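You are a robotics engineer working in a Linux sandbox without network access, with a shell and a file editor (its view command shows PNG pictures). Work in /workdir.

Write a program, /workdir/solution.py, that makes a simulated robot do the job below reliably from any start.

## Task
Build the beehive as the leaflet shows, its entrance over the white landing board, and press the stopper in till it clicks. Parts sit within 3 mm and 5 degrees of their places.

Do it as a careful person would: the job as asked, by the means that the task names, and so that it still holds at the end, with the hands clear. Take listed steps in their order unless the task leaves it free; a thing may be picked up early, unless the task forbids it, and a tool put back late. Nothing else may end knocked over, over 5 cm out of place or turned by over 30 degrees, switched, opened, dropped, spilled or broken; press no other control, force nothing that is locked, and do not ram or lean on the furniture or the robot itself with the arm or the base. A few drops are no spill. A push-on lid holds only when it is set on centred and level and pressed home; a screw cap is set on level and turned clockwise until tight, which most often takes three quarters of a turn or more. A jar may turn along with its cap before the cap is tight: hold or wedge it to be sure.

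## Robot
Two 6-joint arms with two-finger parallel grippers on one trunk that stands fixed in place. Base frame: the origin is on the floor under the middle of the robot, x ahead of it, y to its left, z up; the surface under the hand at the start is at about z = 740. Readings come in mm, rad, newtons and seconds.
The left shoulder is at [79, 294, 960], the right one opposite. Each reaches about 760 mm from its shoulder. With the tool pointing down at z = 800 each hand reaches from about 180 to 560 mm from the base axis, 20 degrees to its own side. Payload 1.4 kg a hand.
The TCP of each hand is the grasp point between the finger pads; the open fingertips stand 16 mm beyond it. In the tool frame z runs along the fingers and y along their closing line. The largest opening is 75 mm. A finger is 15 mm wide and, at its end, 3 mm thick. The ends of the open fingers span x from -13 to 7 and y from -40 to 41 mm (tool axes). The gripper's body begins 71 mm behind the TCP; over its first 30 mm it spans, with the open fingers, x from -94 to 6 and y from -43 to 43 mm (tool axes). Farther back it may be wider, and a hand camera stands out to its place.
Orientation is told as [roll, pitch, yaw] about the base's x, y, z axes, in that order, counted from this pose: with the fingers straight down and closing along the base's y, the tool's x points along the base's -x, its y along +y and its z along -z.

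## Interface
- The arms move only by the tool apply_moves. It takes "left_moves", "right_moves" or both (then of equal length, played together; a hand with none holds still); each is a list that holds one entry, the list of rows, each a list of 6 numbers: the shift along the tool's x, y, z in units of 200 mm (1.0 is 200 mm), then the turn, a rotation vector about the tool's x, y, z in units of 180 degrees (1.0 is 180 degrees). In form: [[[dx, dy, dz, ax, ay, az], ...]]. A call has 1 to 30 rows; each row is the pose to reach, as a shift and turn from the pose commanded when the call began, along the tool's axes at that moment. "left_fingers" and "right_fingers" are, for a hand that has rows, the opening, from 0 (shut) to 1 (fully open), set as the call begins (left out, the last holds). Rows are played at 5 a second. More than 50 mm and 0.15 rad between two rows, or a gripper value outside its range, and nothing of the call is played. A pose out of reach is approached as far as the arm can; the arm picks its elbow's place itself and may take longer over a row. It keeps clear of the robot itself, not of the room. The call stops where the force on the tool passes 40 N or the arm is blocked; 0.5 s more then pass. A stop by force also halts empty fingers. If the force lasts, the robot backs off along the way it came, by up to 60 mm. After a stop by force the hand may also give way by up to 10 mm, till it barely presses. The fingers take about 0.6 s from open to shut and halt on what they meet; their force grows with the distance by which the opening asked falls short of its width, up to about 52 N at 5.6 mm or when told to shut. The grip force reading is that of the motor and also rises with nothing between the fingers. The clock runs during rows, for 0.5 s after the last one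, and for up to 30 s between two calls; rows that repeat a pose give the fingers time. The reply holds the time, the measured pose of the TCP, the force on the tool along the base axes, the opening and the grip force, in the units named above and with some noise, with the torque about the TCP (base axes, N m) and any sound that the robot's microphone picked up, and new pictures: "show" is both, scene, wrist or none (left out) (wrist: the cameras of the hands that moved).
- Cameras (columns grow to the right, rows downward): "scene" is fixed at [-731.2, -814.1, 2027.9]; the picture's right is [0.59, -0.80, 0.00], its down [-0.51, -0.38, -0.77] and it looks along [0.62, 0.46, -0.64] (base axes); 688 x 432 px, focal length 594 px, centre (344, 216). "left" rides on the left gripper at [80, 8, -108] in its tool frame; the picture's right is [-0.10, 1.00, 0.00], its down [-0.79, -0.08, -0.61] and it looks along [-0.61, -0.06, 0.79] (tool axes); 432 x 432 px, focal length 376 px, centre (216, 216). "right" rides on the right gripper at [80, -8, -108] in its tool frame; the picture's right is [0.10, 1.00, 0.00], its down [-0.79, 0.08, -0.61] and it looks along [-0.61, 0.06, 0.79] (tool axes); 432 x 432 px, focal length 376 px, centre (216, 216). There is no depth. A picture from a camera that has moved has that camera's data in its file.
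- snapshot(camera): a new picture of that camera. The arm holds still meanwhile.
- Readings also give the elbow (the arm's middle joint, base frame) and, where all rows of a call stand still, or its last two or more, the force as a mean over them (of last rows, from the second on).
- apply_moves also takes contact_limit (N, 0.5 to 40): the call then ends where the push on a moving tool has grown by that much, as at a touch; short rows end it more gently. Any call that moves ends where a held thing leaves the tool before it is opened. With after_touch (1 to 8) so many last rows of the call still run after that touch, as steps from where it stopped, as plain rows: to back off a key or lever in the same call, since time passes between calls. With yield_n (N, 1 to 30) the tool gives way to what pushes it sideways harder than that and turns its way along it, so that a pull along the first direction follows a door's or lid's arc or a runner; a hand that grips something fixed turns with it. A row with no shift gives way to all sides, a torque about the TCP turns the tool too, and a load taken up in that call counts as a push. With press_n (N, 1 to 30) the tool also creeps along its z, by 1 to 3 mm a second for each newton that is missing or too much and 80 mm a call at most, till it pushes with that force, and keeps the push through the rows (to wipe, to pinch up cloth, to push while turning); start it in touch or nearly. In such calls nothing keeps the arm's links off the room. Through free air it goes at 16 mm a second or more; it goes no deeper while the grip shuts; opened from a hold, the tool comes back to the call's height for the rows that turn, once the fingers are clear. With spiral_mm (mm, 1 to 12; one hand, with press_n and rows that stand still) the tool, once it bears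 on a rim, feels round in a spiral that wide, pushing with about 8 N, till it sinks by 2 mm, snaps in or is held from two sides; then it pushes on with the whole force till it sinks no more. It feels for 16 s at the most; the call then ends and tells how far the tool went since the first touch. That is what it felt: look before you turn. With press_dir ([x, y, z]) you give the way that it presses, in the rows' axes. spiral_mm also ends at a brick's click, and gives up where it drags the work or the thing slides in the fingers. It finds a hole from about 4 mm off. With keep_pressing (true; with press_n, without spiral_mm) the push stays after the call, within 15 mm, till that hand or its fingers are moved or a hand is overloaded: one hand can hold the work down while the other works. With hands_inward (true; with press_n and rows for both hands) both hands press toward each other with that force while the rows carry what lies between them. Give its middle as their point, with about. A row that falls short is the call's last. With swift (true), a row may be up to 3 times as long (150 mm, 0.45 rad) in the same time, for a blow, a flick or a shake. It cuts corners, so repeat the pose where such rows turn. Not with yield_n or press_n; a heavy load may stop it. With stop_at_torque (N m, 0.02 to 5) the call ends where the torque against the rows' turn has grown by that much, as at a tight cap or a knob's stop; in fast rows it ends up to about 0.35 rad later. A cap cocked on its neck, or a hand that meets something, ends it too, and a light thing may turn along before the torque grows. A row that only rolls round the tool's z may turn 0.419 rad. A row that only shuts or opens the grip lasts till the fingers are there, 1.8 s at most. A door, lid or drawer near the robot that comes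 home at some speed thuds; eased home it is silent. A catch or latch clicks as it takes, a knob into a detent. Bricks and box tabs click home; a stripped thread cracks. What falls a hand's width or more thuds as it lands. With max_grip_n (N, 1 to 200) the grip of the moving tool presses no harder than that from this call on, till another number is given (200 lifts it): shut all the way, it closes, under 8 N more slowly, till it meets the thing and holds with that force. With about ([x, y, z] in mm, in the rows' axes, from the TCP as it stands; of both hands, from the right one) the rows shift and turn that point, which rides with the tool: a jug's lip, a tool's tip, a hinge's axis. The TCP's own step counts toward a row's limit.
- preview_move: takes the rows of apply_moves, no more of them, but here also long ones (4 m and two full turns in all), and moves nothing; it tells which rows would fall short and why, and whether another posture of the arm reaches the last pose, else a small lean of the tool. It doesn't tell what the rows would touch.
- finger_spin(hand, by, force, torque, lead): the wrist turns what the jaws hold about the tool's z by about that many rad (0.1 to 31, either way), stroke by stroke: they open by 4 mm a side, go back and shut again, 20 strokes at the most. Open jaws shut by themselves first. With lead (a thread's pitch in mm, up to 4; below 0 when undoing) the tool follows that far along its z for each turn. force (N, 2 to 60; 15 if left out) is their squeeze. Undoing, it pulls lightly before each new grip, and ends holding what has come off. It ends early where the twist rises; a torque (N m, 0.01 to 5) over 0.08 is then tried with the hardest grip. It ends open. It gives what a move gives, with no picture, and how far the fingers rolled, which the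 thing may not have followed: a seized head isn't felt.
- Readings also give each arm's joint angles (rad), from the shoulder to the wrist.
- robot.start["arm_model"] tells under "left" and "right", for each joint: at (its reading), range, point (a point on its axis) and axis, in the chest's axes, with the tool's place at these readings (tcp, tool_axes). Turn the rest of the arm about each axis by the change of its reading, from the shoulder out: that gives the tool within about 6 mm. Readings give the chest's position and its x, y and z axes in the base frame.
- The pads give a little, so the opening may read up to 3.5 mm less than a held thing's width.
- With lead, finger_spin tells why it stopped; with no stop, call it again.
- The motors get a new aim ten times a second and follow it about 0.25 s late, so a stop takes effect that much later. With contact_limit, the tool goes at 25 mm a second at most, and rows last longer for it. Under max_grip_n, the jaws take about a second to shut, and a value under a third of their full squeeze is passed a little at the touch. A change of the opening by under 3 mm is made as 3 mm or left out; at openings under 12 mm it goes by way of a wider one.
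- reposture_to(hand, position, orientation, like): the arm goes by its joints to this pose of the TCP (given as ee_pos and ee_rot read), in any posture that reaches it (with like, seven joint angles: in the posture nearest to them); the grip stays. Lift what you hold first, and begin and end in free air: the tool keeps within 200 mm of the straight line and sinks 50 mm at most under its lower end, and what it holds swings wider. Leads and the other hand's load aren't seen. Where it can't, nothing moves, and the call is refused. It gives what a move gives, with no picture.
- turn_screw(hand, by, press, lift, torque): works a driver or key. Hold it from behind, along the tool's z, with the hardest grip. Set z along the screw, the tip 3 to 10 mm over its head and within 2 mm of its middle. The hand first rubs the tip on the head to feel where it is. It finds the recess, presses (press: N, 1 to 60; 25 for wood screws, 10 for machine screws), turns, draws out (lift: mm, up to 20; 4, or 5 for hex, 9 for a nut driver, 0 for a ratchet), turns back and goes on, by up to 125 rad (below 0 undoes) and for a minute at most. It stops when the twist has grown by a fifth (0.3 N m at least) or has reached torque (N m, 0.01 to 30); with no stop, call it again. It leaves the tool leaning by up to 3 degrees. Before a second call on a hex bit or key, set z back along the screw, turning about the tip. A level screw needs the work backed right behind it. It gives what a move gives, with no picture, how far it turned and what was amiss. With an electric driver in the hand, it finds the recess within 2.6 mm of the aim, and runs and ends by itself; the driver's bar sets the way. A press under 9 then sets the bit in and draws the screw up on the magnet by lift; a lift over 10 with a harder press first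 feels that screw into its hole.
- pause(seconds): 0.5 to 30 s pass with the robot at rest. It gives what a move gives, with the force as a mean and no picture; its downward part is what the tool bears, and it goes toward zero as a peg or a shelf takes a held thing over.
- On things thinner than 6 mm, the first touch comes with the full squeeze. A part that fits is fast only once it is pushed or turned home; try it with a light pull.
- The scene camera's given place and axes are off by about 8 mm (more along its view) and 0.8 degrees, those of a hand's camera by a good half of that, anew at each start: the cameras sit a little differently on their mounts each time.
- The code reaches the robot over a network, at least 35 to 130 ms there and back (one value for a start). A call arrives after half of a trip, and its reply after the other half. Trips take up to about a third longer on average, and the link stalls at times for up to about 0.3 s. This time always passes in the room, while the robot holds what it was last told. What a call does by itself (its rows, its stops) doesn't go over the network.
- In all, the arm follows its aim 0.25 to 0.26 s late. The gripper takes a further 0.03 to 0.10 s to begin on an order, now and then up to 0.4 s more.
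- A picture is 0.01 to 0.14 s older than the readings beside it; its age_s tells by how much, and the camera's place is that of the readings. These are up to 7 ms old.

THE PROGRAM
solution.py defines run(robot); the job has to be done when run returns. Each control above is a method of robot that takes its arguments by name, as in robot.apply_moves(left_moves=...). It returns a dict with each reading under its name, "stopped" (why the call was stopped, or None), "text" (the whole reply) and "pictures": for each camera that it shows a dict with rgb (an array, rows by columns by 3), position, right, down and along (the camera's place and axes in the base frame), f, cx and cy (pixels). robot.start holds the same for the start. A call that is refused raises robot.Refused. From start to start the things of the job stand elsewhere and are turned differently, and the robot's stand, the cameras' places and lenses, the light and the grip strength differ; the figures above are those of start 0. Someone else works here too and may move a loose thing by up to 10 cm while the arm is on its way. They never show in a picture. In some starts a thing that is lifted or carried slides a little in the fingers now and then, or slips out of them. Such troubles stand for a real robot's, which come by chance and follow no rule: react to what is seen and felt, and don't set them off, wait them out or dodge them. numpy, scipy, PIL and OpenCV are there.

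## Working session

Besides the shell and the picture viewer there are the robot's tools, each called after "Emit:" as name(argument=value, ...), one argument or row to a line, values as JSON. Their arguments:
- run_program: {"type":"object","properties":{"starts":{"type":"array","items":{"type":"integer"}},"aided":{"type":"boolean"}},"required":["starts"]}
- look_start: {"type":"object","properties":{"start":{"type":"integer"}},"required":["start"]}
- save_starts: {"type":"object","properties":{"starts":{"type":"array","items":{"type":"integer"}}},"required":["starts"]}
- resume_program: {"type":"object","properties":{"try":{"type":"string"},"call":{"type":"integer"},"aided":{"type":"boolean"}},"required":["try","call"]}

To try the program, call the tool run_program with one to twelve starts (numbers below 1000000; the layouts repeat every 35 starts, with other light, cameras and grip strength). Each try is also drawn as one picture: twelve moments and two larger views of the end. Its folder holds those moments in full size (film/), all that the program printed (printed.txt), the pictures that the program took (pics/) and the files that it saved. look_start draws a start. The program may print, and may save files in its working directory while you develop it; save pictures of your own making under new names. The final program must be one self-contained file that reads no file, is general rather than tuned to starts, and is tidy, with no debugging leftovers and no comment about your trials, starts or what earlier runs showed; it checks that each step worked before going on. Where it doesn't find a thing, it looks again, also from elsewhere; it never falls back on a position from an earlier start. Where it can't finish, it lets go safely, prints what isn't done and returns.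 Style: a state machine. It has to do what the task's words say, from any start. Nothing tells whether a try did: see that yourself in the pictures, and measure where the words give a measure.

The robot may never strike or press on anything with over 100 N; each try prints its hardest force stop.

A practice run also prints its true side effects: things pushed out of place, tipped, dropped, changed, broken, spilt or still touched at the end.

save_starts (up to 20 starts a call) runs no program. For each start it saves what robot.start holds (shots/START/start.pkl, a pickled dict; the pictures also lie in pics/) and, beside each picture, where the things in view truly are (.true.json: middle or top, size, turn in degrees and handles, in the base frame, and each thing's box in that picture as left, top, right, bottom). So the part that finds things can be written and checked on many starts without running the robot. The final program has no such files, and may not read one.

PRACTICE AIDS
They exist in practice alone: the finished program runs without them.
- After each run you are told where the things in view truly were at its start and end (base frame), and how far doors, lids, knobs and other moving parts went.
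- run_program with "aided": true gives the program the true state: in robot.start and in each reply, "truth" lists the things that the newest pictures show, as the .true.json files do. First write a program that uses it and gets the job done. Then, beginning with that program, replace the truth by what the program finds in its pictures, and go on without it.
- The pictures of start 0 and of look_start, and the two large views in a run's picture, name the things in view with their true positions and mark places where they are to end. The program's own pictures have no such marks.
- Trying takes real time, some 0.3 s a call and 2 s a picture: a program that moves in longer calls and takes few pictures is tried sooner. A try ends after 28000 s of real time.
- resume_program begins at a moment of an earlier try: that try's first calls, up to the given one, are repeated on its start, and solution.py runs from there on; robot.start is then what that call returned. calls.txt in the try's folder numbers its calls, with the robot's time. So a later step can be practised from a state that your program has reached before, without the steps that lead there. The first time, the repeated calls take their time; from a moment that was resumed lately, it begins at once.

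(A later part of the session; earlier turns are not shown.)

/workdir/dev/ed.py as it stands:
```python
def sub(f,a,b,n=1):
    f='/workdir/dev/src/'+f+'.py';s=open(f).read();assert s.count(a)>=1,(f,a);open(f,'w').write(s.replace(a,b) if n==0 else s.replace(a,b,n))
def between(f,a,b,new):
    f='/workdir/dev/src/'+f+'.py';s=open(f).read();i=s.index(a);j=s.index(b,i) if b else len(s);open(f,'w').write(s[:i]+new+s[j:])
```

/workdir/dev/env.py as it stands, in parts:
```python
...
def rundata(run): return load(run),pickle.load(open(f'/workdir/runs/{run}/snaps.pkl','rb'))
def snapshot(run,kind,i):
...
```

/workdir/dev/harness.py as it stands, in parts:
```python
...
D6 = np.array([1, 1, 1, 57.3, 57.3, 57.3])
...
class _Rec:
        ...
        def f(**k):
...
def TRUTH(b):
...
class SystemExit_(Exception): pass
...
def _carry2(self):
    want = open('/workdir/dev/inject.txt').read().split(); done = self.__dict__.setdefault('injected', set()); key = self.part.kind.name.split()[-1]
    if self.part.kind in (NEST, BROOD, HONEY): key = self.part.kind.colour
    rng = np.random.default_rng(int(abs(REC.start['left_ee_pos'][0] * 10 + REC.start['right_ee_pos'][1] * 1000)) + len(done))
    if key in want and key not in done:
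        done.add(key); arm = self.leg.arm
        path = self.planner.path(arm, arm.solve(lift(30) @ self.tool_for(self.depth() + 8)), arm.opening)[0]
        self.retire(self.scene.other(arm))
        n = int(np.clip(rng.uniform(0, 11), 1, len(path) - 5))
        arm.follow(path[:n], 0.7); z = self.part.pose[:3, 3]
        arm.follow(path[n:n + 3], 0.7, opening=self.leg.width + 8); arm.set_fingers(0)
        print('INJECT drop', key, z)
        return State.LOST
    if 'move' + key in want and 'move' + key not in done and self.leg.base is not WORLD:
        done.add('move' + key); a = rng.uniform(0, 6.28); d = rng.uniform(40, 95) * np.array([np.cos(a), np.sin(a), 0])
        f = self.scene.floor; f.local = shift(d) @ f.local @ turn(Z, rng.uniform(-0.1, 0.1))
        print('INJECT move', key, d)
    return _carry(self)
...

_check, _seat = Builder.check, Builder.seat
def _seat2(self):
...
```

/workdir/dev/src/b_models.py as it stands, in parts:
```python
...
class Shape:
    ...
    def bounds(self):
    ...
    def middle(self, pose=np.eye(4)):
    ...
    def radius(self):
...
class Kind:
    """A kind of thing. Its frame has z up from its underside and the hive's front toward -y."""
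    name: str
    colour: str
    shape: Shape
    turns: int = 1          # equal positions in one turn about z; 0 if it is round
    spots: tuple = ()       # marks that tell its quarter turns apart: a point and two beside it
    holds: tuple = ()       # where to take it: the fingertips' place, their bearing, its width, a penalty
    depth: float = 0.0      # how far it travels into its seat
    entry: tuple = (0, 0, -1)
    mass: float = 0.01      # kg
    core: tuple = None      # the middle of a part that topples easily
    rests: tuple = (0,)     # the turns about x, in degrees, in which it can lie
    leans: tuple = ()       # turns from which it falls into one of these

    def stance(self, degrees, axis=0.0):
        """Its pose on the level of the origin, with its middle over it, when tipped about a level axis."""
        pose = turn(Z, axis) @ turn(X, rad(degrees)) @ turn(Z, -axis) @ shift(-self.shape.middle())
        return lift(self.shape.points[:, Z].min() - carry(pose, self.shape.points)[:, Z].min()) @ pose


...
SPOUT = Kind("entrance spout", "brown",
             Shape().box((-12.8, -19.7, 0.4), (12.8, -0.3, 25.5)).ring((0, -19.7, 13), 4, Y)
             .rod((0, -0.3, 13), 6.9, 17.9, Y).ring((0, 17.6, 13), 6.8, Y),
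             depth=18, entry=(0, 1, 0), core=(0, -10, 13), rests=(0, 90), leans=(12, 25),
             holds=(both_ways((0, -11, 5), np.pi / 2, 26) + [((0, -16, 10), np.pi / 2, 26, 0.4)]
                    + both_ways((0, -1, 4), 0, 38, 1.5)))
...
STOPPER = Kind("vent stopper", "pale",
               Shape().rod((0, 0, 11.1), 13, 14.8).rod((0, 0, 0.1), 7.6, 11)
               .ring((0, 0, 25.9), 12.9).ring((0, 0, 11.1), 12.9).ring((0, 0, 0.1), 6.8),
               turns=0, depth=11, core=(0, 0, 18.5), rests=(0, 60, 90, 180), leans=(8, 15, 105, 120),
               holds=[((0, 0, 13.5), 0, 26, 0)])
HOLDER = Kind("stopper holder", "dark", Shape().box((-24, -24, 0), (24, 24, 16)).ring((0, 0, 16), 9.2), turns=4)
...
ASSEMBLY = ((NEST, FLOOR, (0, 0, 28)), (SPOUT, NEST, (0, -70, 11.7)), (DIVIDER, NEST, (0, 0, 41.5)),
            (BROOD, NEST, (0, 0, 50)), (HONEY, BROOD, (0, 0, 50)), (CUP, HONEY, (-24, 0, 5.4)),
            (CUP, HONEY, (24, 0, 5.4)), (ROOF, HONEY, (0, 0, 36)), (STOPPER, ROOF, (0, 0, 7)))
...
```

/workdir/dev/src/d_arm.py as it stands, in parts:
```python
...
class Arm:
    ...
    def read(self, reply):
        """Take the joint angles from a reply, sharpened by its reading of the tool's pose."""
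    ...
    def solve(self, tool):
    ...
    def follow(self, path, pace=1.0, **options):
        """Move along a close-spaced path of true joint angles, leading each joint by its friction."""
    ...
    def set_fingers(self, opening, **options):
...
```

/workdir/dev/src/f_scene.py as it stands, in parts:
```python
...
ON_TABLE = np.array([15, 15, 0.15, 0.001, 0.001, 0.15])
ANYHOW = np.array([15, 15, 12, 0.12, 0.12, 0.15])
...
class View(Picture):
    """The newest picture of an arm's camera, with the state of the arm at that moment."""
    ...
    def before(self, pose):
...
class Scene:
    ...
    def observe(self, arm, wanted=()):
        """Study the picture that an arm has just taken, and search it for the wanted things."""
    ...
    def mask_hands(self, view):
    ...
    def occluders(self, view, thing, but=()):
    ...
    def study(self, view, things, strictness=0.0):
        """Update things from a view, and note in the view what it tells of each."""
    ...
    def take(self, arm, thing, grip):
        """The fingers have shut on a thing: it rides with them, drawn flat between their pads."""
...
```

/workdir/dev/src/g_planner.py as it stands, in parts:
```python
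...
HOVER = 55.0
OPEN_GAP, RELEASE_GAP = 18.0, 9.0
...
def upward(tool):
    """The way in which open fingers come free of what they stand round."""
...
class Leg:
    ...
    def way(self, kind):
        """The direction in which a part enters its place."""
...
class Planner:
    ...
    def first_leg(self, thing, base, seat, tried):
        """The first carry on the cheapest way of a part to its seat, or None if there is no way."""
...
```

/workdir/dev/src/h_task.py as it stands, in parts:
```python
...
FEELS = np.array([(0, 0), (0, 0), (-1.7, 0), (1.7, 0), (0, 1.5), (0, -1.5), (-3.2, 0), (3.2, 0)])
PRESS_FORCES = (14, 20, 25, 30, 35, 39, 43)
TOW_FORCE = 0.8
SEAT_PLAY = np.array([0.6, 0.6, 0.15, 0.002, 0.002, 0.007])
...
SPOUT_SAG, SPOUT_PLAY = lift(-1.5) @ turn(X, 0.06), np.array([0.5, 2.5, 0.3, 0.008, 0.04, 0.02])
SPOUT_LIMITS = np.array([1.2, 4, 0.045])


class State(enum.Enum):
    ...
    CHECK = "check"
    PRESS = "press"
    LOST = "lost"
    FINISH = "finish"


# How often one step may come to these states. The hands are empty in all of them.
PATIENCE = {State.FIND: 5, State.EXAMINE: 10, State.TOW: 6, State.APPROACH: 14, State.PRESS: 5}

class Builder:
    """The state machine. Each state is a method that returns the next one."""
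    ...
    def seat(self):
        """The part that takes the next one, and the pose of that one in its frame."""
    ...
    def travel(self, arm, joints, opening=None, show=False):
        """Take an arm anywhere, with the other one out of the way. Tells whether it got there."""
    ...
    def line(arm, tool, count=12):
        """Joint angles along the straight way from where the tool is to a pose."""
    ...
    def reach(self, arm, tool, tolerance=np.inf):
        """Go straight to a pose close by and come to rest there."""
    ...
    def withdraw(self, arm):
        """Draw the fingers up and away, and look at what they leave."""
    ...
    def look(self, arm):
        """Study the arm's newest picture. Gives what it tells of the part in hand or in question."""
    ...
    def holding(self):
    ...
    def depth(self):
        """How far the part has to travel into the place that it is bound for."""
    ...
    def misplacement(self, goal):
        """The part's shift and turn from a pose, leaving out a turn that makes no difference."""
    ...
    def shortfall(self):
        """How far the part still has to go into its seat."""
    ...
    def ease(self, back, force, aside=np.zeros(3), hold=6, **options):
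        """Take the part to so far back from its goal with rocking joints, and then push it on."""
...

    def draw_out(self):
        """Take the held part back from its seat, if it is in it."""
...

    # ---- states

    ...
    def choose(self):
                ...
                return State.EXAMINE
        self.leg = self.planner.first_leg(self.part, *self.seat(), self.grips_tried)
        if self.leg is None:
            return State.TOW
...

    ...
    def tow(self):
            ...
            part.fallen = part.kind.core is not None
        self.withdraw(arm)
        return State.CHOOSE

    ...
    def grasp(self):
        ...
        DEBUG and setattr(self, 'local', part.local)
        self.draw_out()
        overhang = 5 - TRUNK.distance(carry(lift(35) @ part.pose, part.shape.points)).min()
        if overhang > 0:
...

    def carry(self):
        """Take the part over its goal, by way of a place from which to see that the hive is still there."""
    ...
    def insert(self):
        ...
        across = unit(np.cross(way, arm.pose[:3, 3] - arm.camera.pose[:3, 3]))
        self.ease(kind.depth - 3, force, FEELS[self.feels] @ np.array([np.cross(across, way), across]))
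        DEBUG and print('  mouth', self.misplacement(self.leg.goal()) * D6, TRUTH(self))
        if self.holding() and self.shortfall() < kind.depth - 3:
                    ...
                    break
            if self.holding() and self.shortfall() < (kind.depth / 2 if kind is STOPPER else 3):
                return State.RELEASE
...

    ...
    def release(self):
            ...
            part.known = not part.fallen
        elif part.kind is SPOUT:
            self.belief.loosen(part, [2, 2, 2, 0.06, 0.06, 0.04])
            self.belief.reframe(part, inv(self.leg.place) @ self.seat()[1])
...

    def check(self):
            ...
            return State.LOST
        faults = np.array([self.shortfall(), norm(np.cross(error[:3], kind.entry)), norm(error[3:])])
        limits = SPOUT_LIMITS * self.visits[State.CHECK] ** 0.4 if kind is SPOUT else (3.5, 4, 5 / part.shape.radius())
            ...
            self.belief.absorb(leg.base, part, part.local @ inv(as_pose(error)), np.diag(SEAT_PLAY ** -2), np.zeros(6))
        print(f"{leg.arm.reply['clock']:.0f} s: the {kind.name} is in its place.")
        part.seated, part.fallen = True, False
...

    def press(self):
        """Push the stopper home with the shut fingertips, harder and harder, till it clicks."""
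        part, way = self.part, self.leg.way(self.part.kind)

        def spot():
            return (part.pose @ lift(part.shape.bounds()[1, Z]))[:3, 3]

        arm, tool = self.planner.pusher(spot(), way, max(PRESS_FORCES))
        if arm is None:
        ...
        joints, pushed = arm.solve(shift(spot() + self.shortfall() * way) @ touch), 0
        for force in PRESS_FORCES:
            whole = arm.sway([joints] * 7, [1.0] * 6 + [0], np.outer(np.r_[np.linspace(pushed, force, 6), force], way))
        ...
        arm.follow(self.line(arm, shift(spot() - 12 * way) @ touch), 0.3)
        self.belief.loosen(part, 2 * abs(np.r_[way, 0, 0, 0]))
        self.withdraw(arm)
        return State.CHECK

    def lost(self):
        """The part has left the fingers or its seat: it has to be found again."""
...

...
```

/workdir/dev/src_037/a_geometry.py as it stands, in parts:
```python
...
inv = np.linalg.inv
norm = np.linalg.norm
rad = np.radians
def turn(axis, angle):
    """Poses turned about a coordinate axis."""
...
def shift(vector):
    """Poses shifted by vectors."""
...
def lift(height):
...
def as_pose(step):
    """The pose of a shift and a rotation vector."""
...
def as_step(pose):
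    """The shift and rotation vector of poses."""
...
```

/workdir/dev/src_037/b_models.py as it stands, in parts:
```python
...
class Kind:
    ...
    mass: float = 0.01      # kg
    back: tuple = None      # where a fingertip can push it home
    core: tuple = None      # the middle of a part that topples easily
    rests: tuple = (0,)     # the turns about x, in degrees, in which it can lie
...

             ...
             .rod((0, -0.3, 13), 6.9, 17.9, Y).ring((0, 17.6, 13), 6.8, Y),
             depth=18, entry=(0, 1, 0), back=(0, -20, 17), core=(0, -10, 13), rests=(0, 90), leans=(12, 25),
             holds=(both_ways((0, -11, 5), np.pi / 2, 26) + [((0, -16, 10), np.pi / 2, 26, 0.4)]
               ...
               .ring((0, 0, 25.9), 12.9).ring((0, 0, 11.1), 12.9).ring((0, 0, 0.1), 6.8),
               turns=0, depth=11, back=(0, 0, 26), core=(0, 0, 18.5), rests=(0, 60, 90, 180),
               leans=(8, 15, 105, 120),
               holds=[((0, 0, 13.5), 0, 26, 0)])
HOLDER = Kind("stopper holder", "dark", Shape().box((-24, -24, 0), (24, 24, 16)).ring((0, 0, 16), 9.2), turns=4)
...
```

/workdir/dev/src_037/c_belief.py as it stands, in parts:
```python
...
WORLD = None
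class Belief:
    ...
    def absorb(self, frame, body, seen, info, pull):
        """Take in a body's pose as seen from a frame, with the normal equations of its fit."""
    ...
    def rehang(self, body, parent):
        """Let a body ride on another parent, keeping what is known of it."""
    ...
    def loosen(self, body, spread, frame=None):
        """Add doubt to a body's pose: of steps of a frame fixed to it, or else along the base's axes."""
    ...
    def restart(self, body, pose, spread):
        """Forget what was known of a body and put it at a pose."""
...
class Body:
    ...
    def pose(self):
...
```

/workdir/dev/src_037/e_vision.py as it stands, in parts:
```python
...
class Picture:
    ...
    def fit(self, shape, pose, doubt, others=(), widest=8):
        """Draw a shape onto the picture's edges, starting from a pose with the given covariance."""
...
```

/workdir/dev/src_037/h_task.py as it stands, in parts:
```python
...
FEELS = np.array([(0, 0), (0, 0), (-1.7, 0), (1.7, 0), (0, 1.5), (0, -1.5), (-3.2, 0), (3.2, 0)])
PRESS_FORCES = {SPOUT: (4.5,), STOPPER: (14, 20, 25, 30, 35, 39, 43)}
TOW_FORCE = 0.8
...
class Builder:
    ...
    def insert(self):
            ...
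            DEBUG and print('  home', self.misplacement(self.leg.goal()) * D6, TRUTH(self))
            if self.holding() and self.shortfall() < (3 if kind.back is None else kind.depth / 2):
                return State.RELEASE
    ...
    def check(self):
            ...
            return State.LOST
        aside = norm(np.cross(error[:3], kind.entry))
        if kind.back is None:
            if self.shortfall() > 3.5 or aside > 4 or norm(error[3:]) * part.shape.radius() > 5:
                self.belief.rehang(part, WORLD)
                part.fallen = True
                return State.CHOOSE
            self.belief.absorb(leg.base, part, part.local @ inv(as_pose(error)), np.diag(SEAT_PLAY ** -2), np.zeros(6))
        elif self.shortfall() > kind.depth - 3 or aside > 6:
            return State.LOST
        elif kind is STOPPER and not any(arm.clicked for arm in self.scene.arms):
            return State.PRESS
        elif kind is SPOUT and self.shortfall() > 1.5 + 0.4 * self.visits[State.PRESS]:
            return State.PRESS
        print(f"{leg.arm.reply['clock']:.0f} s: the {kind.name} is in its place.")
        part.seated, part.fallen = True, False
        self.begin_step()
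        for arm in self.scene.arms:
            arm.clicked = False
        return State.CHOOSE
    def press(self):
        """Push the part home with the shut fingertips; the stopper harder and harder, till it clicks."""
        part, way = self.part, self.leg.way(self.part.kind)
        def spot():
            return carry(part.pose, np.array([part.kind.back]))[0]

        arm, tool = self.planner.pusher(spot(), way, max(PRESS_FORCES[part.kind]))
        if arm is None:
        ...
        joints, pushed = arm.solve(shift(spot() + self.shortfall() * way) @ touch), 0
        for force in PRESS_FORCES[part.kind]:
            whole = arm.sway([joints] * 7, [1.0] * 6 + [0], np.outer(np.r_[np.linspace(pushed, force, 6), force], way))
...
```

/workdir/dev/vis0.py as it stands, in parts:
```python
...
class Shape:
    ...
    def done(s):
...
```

```bash
cd /workdir/dev; cat > t_creep.py <<'E'
from env import *
import env
for run in sys.argv[1:]:
    L,S=rundata(run); i=0; looks=sorted(j for k,j in S if k=='look')
    starts=[i for i in range(3,len(L)) if L[i][0]=='pause' and L[i-1][0]!='pause' and L[i-2][0]!='pause']
    for s0 in starts:
        j=max(l for l in looks if l<s0); b,arm,a=snapshot(run,'look',j); sp=b.part; nest=b.scene.things[1]; row=[]; ims=[]
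        for i in [s0-1]+[s0+2+3*k for k in range(6)]:
            arm.read(L[i][2]); b.belief.loosen(b.scene.floor,[2,2,2,.01,.01,.01])
            v=View(arm); b.scene.mask_hands(v); b.scene.study(v,[nest,b.scene.floor]); b.scene.study(View(arm),[]) 
            goal=v.before(nest.pose@shift(ASSEMBLY[1][2])@SPOUT_SAG); c=shift([0,0,13])
            best=None
            for r0 in (-4,-2,0,2,4):
                s=v.fit(sp.shape,goal@c@turn(Y,rad(r0))@inv(c),np.diag(np.square([1,1,1,.01,.05,.02])),b.scene.occluders(v,sp),3)
                if best is None or s.quality>best.quality: best=s
            row.append('%.1f(%.2f)'%(np.degrees(as_step(inv(goal)@best.pose)[4]),best.quality))
        print(run,s0,' '.join(row))
E
python3 t_creep.py 038_start59 038_start7 038_start60 038_start19
```

```text
038_start59 86 -0.2(0.87) -0.6(0.87) -1.1(0.88) -0.8(0.89) -0.3(0.88) -0.3(0.89) -0.8(0.88)
038_start59 125 3.8(0.87) 1.8(0.85) 2.5(0.85) 2.9(0.86) 3.1(0.85) 3.0(0.86) 2.8(0.87)
038_start59 173 -2.1(0.87) -2.7(0.89) -2.2(0.89) -2.6(0.91) -2.7(0.87) -2.3(0.88) -2.8(0.86)
038_start59 218 -0.3(0.88) -1.0(0.85) -0.2(0.86) 0.5(0.87) -0.4(0.85) -0.6(0.87) -1.1(0.88)
038_start7 58 -0.2(0.74) 0.2(0.75) -0.2(0.74) -0.2(0.76) -0.1(0.75) -0.4(0.75) -0.2(0.74)
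038_start7 103 4.1(0.93) 4.2(0.93) 4.1(0.92) 4.0(0.93) 4.0(0.90) 4.0(0.93) 4.0(0.95)
038_start60 75 -1.4(0.78) -1.6(0.78) -1.2(0.79) 0.4(0.78) 0.7(0.79) 0.6(0.83) 0.9(0.77)
038_start19 72 -0.1(0.91) 0.1(0.89) -0.2(0.96) -0.0(0.92) -0.2(0.90) -0.6(0.92) -0.2(0.92)
038_start19 125 1.9(0.89) 2.0(0.94) 1.9(0.88) 1.8(0.87) 1.9(0.85) 2.2(0.86) 2.2(0.87)
```

```bash
cd /workdir/dev; cat > e1.py <<'E'
from ed import *
sub('b_models','''    core: tuple = None ''','''    back: tuple = None      # where a fingertip can push it home
    core: tuple = None ''')
sub('b_models','entry=(0, 1, 0), core','entry=(0, 1, 0), back=(0, -20, 17), core')
sub('b_models','''depth=11, core=(0, 0, 18.5), rests=(0, 60, 90, 180), leans=(8, 15, 105, 120),
''','''depth=11, back=(0, 0, 26), core=(0, 0, 18.5), rests=(0, 60, 90, 180),
               leans=(8, 15, 105, 120),
''')
sub('h_task','PRESS_FORCES = (14, 20, 25, 30, 35, 39, 43)','PRESS_FORCES = {SPOUT: (4.5,), STOPPER: (14, 20, 25, 30, 35, 39, 43)}')
sub('h_task','max(PRESS_FORCES)','max(PRESS_FORCES[part.kind])')
sub('h_task','in PRESS_FORCES:','in PRESS_FORCES[part.kind]:')
sub('h_task','"""Push the stopper home with the shut fingertips, harder and harder, till it clicks."""','"""Push the part home with the shut fingertips; the stopper harder and harder, till it clicks."""')
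sub('h_task','return (part.pose @ lift(part.shape.bounds()[1, Z]))[:3, 3]','return carry(part.pose, np.array([part.kind.back]))[0]')
sub('h_task','SPOUT_LIMITS = np.array([1.2, 4, 0.045])\n','')
sub('h_task','''    PRESS = "press"
''','''    PRESS = "press"
    SQUARE = "square"
''')
sub('h_task','State.PRESS: 5}','State.PRESS: 5, State.SQUARE: 5}')
between('h_task','    def draw_out(self):','    # ---- states','''    def let_go(self):
        """Allow for the part settling in its seat once nothing touches it."""
        part, leg = self.part, self.leg
        if part.kind is SPOUT:
            leg.place = self.seat()[1] @ SPOUT_SAG
            self.belief.restart(part, leg.goal(), ANYHOW)
            self.belief.rehang(part, leg.base)
            self.belief.absorb(leg.base, part, leg.place, np.diag(SPOUT_PLAY ** -2), np.zeros(6))
        else:
            self.belief.loosen(part, [1, 1, 1.5, 0.02, 0.02, 0.02])

''')
sub('h_task','''        self.draw_out()
        overhang''','''        overhang''')
sub('h_task','''        self.draw_out()
''','''        arm = self.leg.arm
        if self.shortfall() < self.depth() + 6 and norm(self.misplacement(self.leg.goal())[:3]) < 30:
            arm.follow(self.line(arm, shift(-self.depth() * self.leg.way(self.part.kind)) @ arm.pose), 0.3)
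''')
sub('h_task','''        self.leg = self.planner.first_leg(self.part, *self.seat(), self.grips_tried)
''','''        base, seat = self.seat()
        error = self.misplacement(base.pose @ seat)
        if self.part.kind is SPOUT and norm(error[:3]) < SPOUT.depth and norm(error[3:]) < 0.6:
            return State.PRESS
        self.leg = self.planner.first_leg(self.part, base, seat, self.grips_tried)
''')
sub('h_task','''        self.ease(kind.depth - 3, force, FEELS[self.feels] @ np.array([np.cross(across, way), across]))
''','''        if self.shortfall() > kind.depth / 2:
            self.ease(kind.depth - 3, force, FEELS[self.feels] @ np.array([np.cross(across, way), across]))
''')
sub('h_task','(kind.depth / 2 if kind is STOPPER else 3)','(3 if kind.back is None else kind.depth / 2)')
between('h_task','''        elif part.kind is SPOUT:
            self.belief.loosen(part, [2''','''        self.withdraw(arm)
        return State.CHOOSE if self.leg.base''','''        else:
            self.let_go()
''')
between('h_task','''        faults = np.array(''','''        print(f"{leg.arm''','''        aside = norm(np.cross(error[:3], kind.entry))
        if kind.back is None:
            if self.shortfall() > 3.5 or aside > 4 or norm(error[3:]) * part.shape.radius() > 5:
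                self.belief.rehang(part, WORLD)
                part.fallen = True
                return State.CHOOSE
            self.belief.absorb(leg.base, part, part.local @ inv(as_pose(error)), np.diag(SEAT_PLAY ** -2), np.zeros(6))
        elif self.shortfall() > kind.depth - 3 or aside > 6:
            return State.LOST
        elif kind is STOPPER:
            if not any(arm.clicked for arm in self.scene.arms):
                return State.PRESS
        elif self.shortfall() > 4:
            return State.PRESS
        elif (self.visits[State.PRESS] > self.visits[State.SQUARE]
              or max(self.shortfall() / 1.1, norm(error[3:]) / 0.06) > 1 + 0.4 * self.visits[State.SQUARE]):
            return State.SQUARE
''')
sub('h_task','''        self.belief.loosen(part, 2 * abs(np.r_[way, 0, 0, 0]))
''','''        self.let_go()
''')
sub('h_task','''    def lost(self):''','''    def square(self):
        """Take the spout again where it hangs, which turns it square, to push it on. It binds if it is pulled."""
        arm, leg = self.leg.arm, self.leg
        leg.place = self.seat()[1]

        def tool(height):
            pose = shift(-(self.shortfall() + 1) * leg.way(SPOUT)) @ leg.goal() @ leg.grip
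            return shift(height * upward(pose)) @ pose

        if not self.travel(arm, arm.solve(tool(HOVER)), leg.width + OPEN_GAP, show=True):
            return State.CHECK
        for height in (25, 0):
            self.look(arm)
            self.reach(arm, tool(height), np.inf if height else 1.5)
        arm.set_fingers(0)
        if not self.holding():
            return State.LOST
        self.scene.take(arm, self.part, leg.grip)
        return State.INSERT

    def lost(self):''')
E
python3 e1.py; python3 - <<'E'
s=open('/workdir/dev/harness.py').read(); i=s.index('_check, _seat = Builder.check')
s=s[:i]+'''_check = Builder.check
def _check2(self):
    want = open('/workdir/dev/inject.txt').read().split(); done = self.__dict__.setdefault('injected', set())
    for key, state in (('square', State.SQUARE), ('press', State.PRESS)):
        if key in want and key not in done and self.part.kind is SPOUT:
            done.add(key); print('INJECT', key, self.misplacement(self.leg.goal()) * D6, TRUTH(self)); return state
    nxt = _check(self)
    if 'short' in want and self.part.kind is SPOUT and self.part.seated: raise SystemExit_()
    return nxt
Builder.check = _check2
_insert = Builder.insert
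def _insert2(self):
    want = open('/workdir/dev/inject.txt').read().split(); done = self.__dict__.setdefault('injected', set())
    if 'half' in want and 'half' not in done and self.part.kind is SPOUT and self.leg.base is not WORLD:
        self.ease(SPOUT.depth - 3, 1.5)
        if self.shortfall() < 15:
            done.add('half')
            if self.shortfall() > 7: self.ease(7, 0.5)
            print('INJECT half', self.misplacement(self.leg.goal()) * D6, TRUTH(self)); return State.RELEASE
    return _insert(self)
Builder.insert = _insert2
'''
open('/workdir/dev/harness.py','w').write(s)
E
cat > t_tmp.py <<'E'
from env import *
import env
run='037_start60'
for i in (81,82,83,84,86,87,88,89):
    try: b,arm,a=snapshot(run,'look',i)
    except KeyError: continue
    p=b.part; nest=b.scene.things[1]; seat=nest.pose@shift(ASSEMBLY[1][2])
    b.belief.restart(p,shift([*SPOUT.shape.middle(seat)[:2],768]),ON_TABLE); p.known=False;p.fallen=True
    env.DEBUG=0
    v=b.scene.observe(arm,*a); print(i,v.verdicts[p].name,as_step(inv(seat)@p.pose)*D6)
E
python3 t_tmp.py
```

```text
81 GONE [ -0.01  -1.03 -11.71   0.05  -0.01  89.89]
82 GONE [ -0.01  -1.03 -11.77   0.05  -0.03  89.85]
83 GONE [  0.01  -1.03 -11.8    0.01  -0.05  89.81]
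84 GONE [  0.    -1.04 -11.79   0.01  -0.02  89.82]
86 GONE [  0.02  -1.04 -11.8   -0.03  -0.05  89.74]
89 GONE [  0.02  -1.06 -11.79  -0.05  -0.02  89.78]
```

```bash
cd /workdir; ls; ls dev; wc -l dev/src/*; cat mk.sh; cat dev/inject.txt
```

```text
dev
mk.sh
pics
runs
shots
solution.py
start0
tools_sum.py
__pycache__
base.py
clean.py
e1.py
ed.py
env.py
g1.pkl
g1.py
g2.py
g3.py
g4.py
g5.py
g6.py
h1.py
h2.py
h3.py
harness.py
inject.txt
k0.py
kin.py
logs.py
mont.py
resume.txt
show.sh
snap.py
sol_034.py
src
src_017
src_020
src_021
src_034
src_037
stop.txt
t_a.py
t_cal.py
t_cam.py
t_cam2.py
t_cam3.py
t_cam4.py
t_cam5.py
t_col.py
t_col2.py
t_creep.py
t_dims.py
t_disc.py
t_drops.py
t_far.py
t_geo.py
t_held.py
t_look.py
t_m.py
t_paint.py
t_plan.py
t_probe.py
t_probe2.py
t_scene.py
t_seq.py
t_settle.py
t_shut.py
t_slide.py
t_spout.py
t_stance.py
t_tip.py
t_tip2.py
t_tmp.py
t_y.py
vis0.py
x_fric.py
x_lag.py
x_survey.py
   181 dev/src/a_geometry.py
   255 dev/src/b_models.py
    96 dev/src/c_belief.py
   185 dev/src/d_arm.py
   225 dev/src/e_vision.py
   411 dev/src/f_scene.py
   332 dev/src/g_planner.py
   544 dev/src/h_task.py
  2229 total
#!/bin/sh
cd /workdir; cat dev/src/*.py dev/harness.py > solution.py; python3 -c "import ast;ast.parse(open('solution.py').read())" && wc -l solution.py
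creep
```

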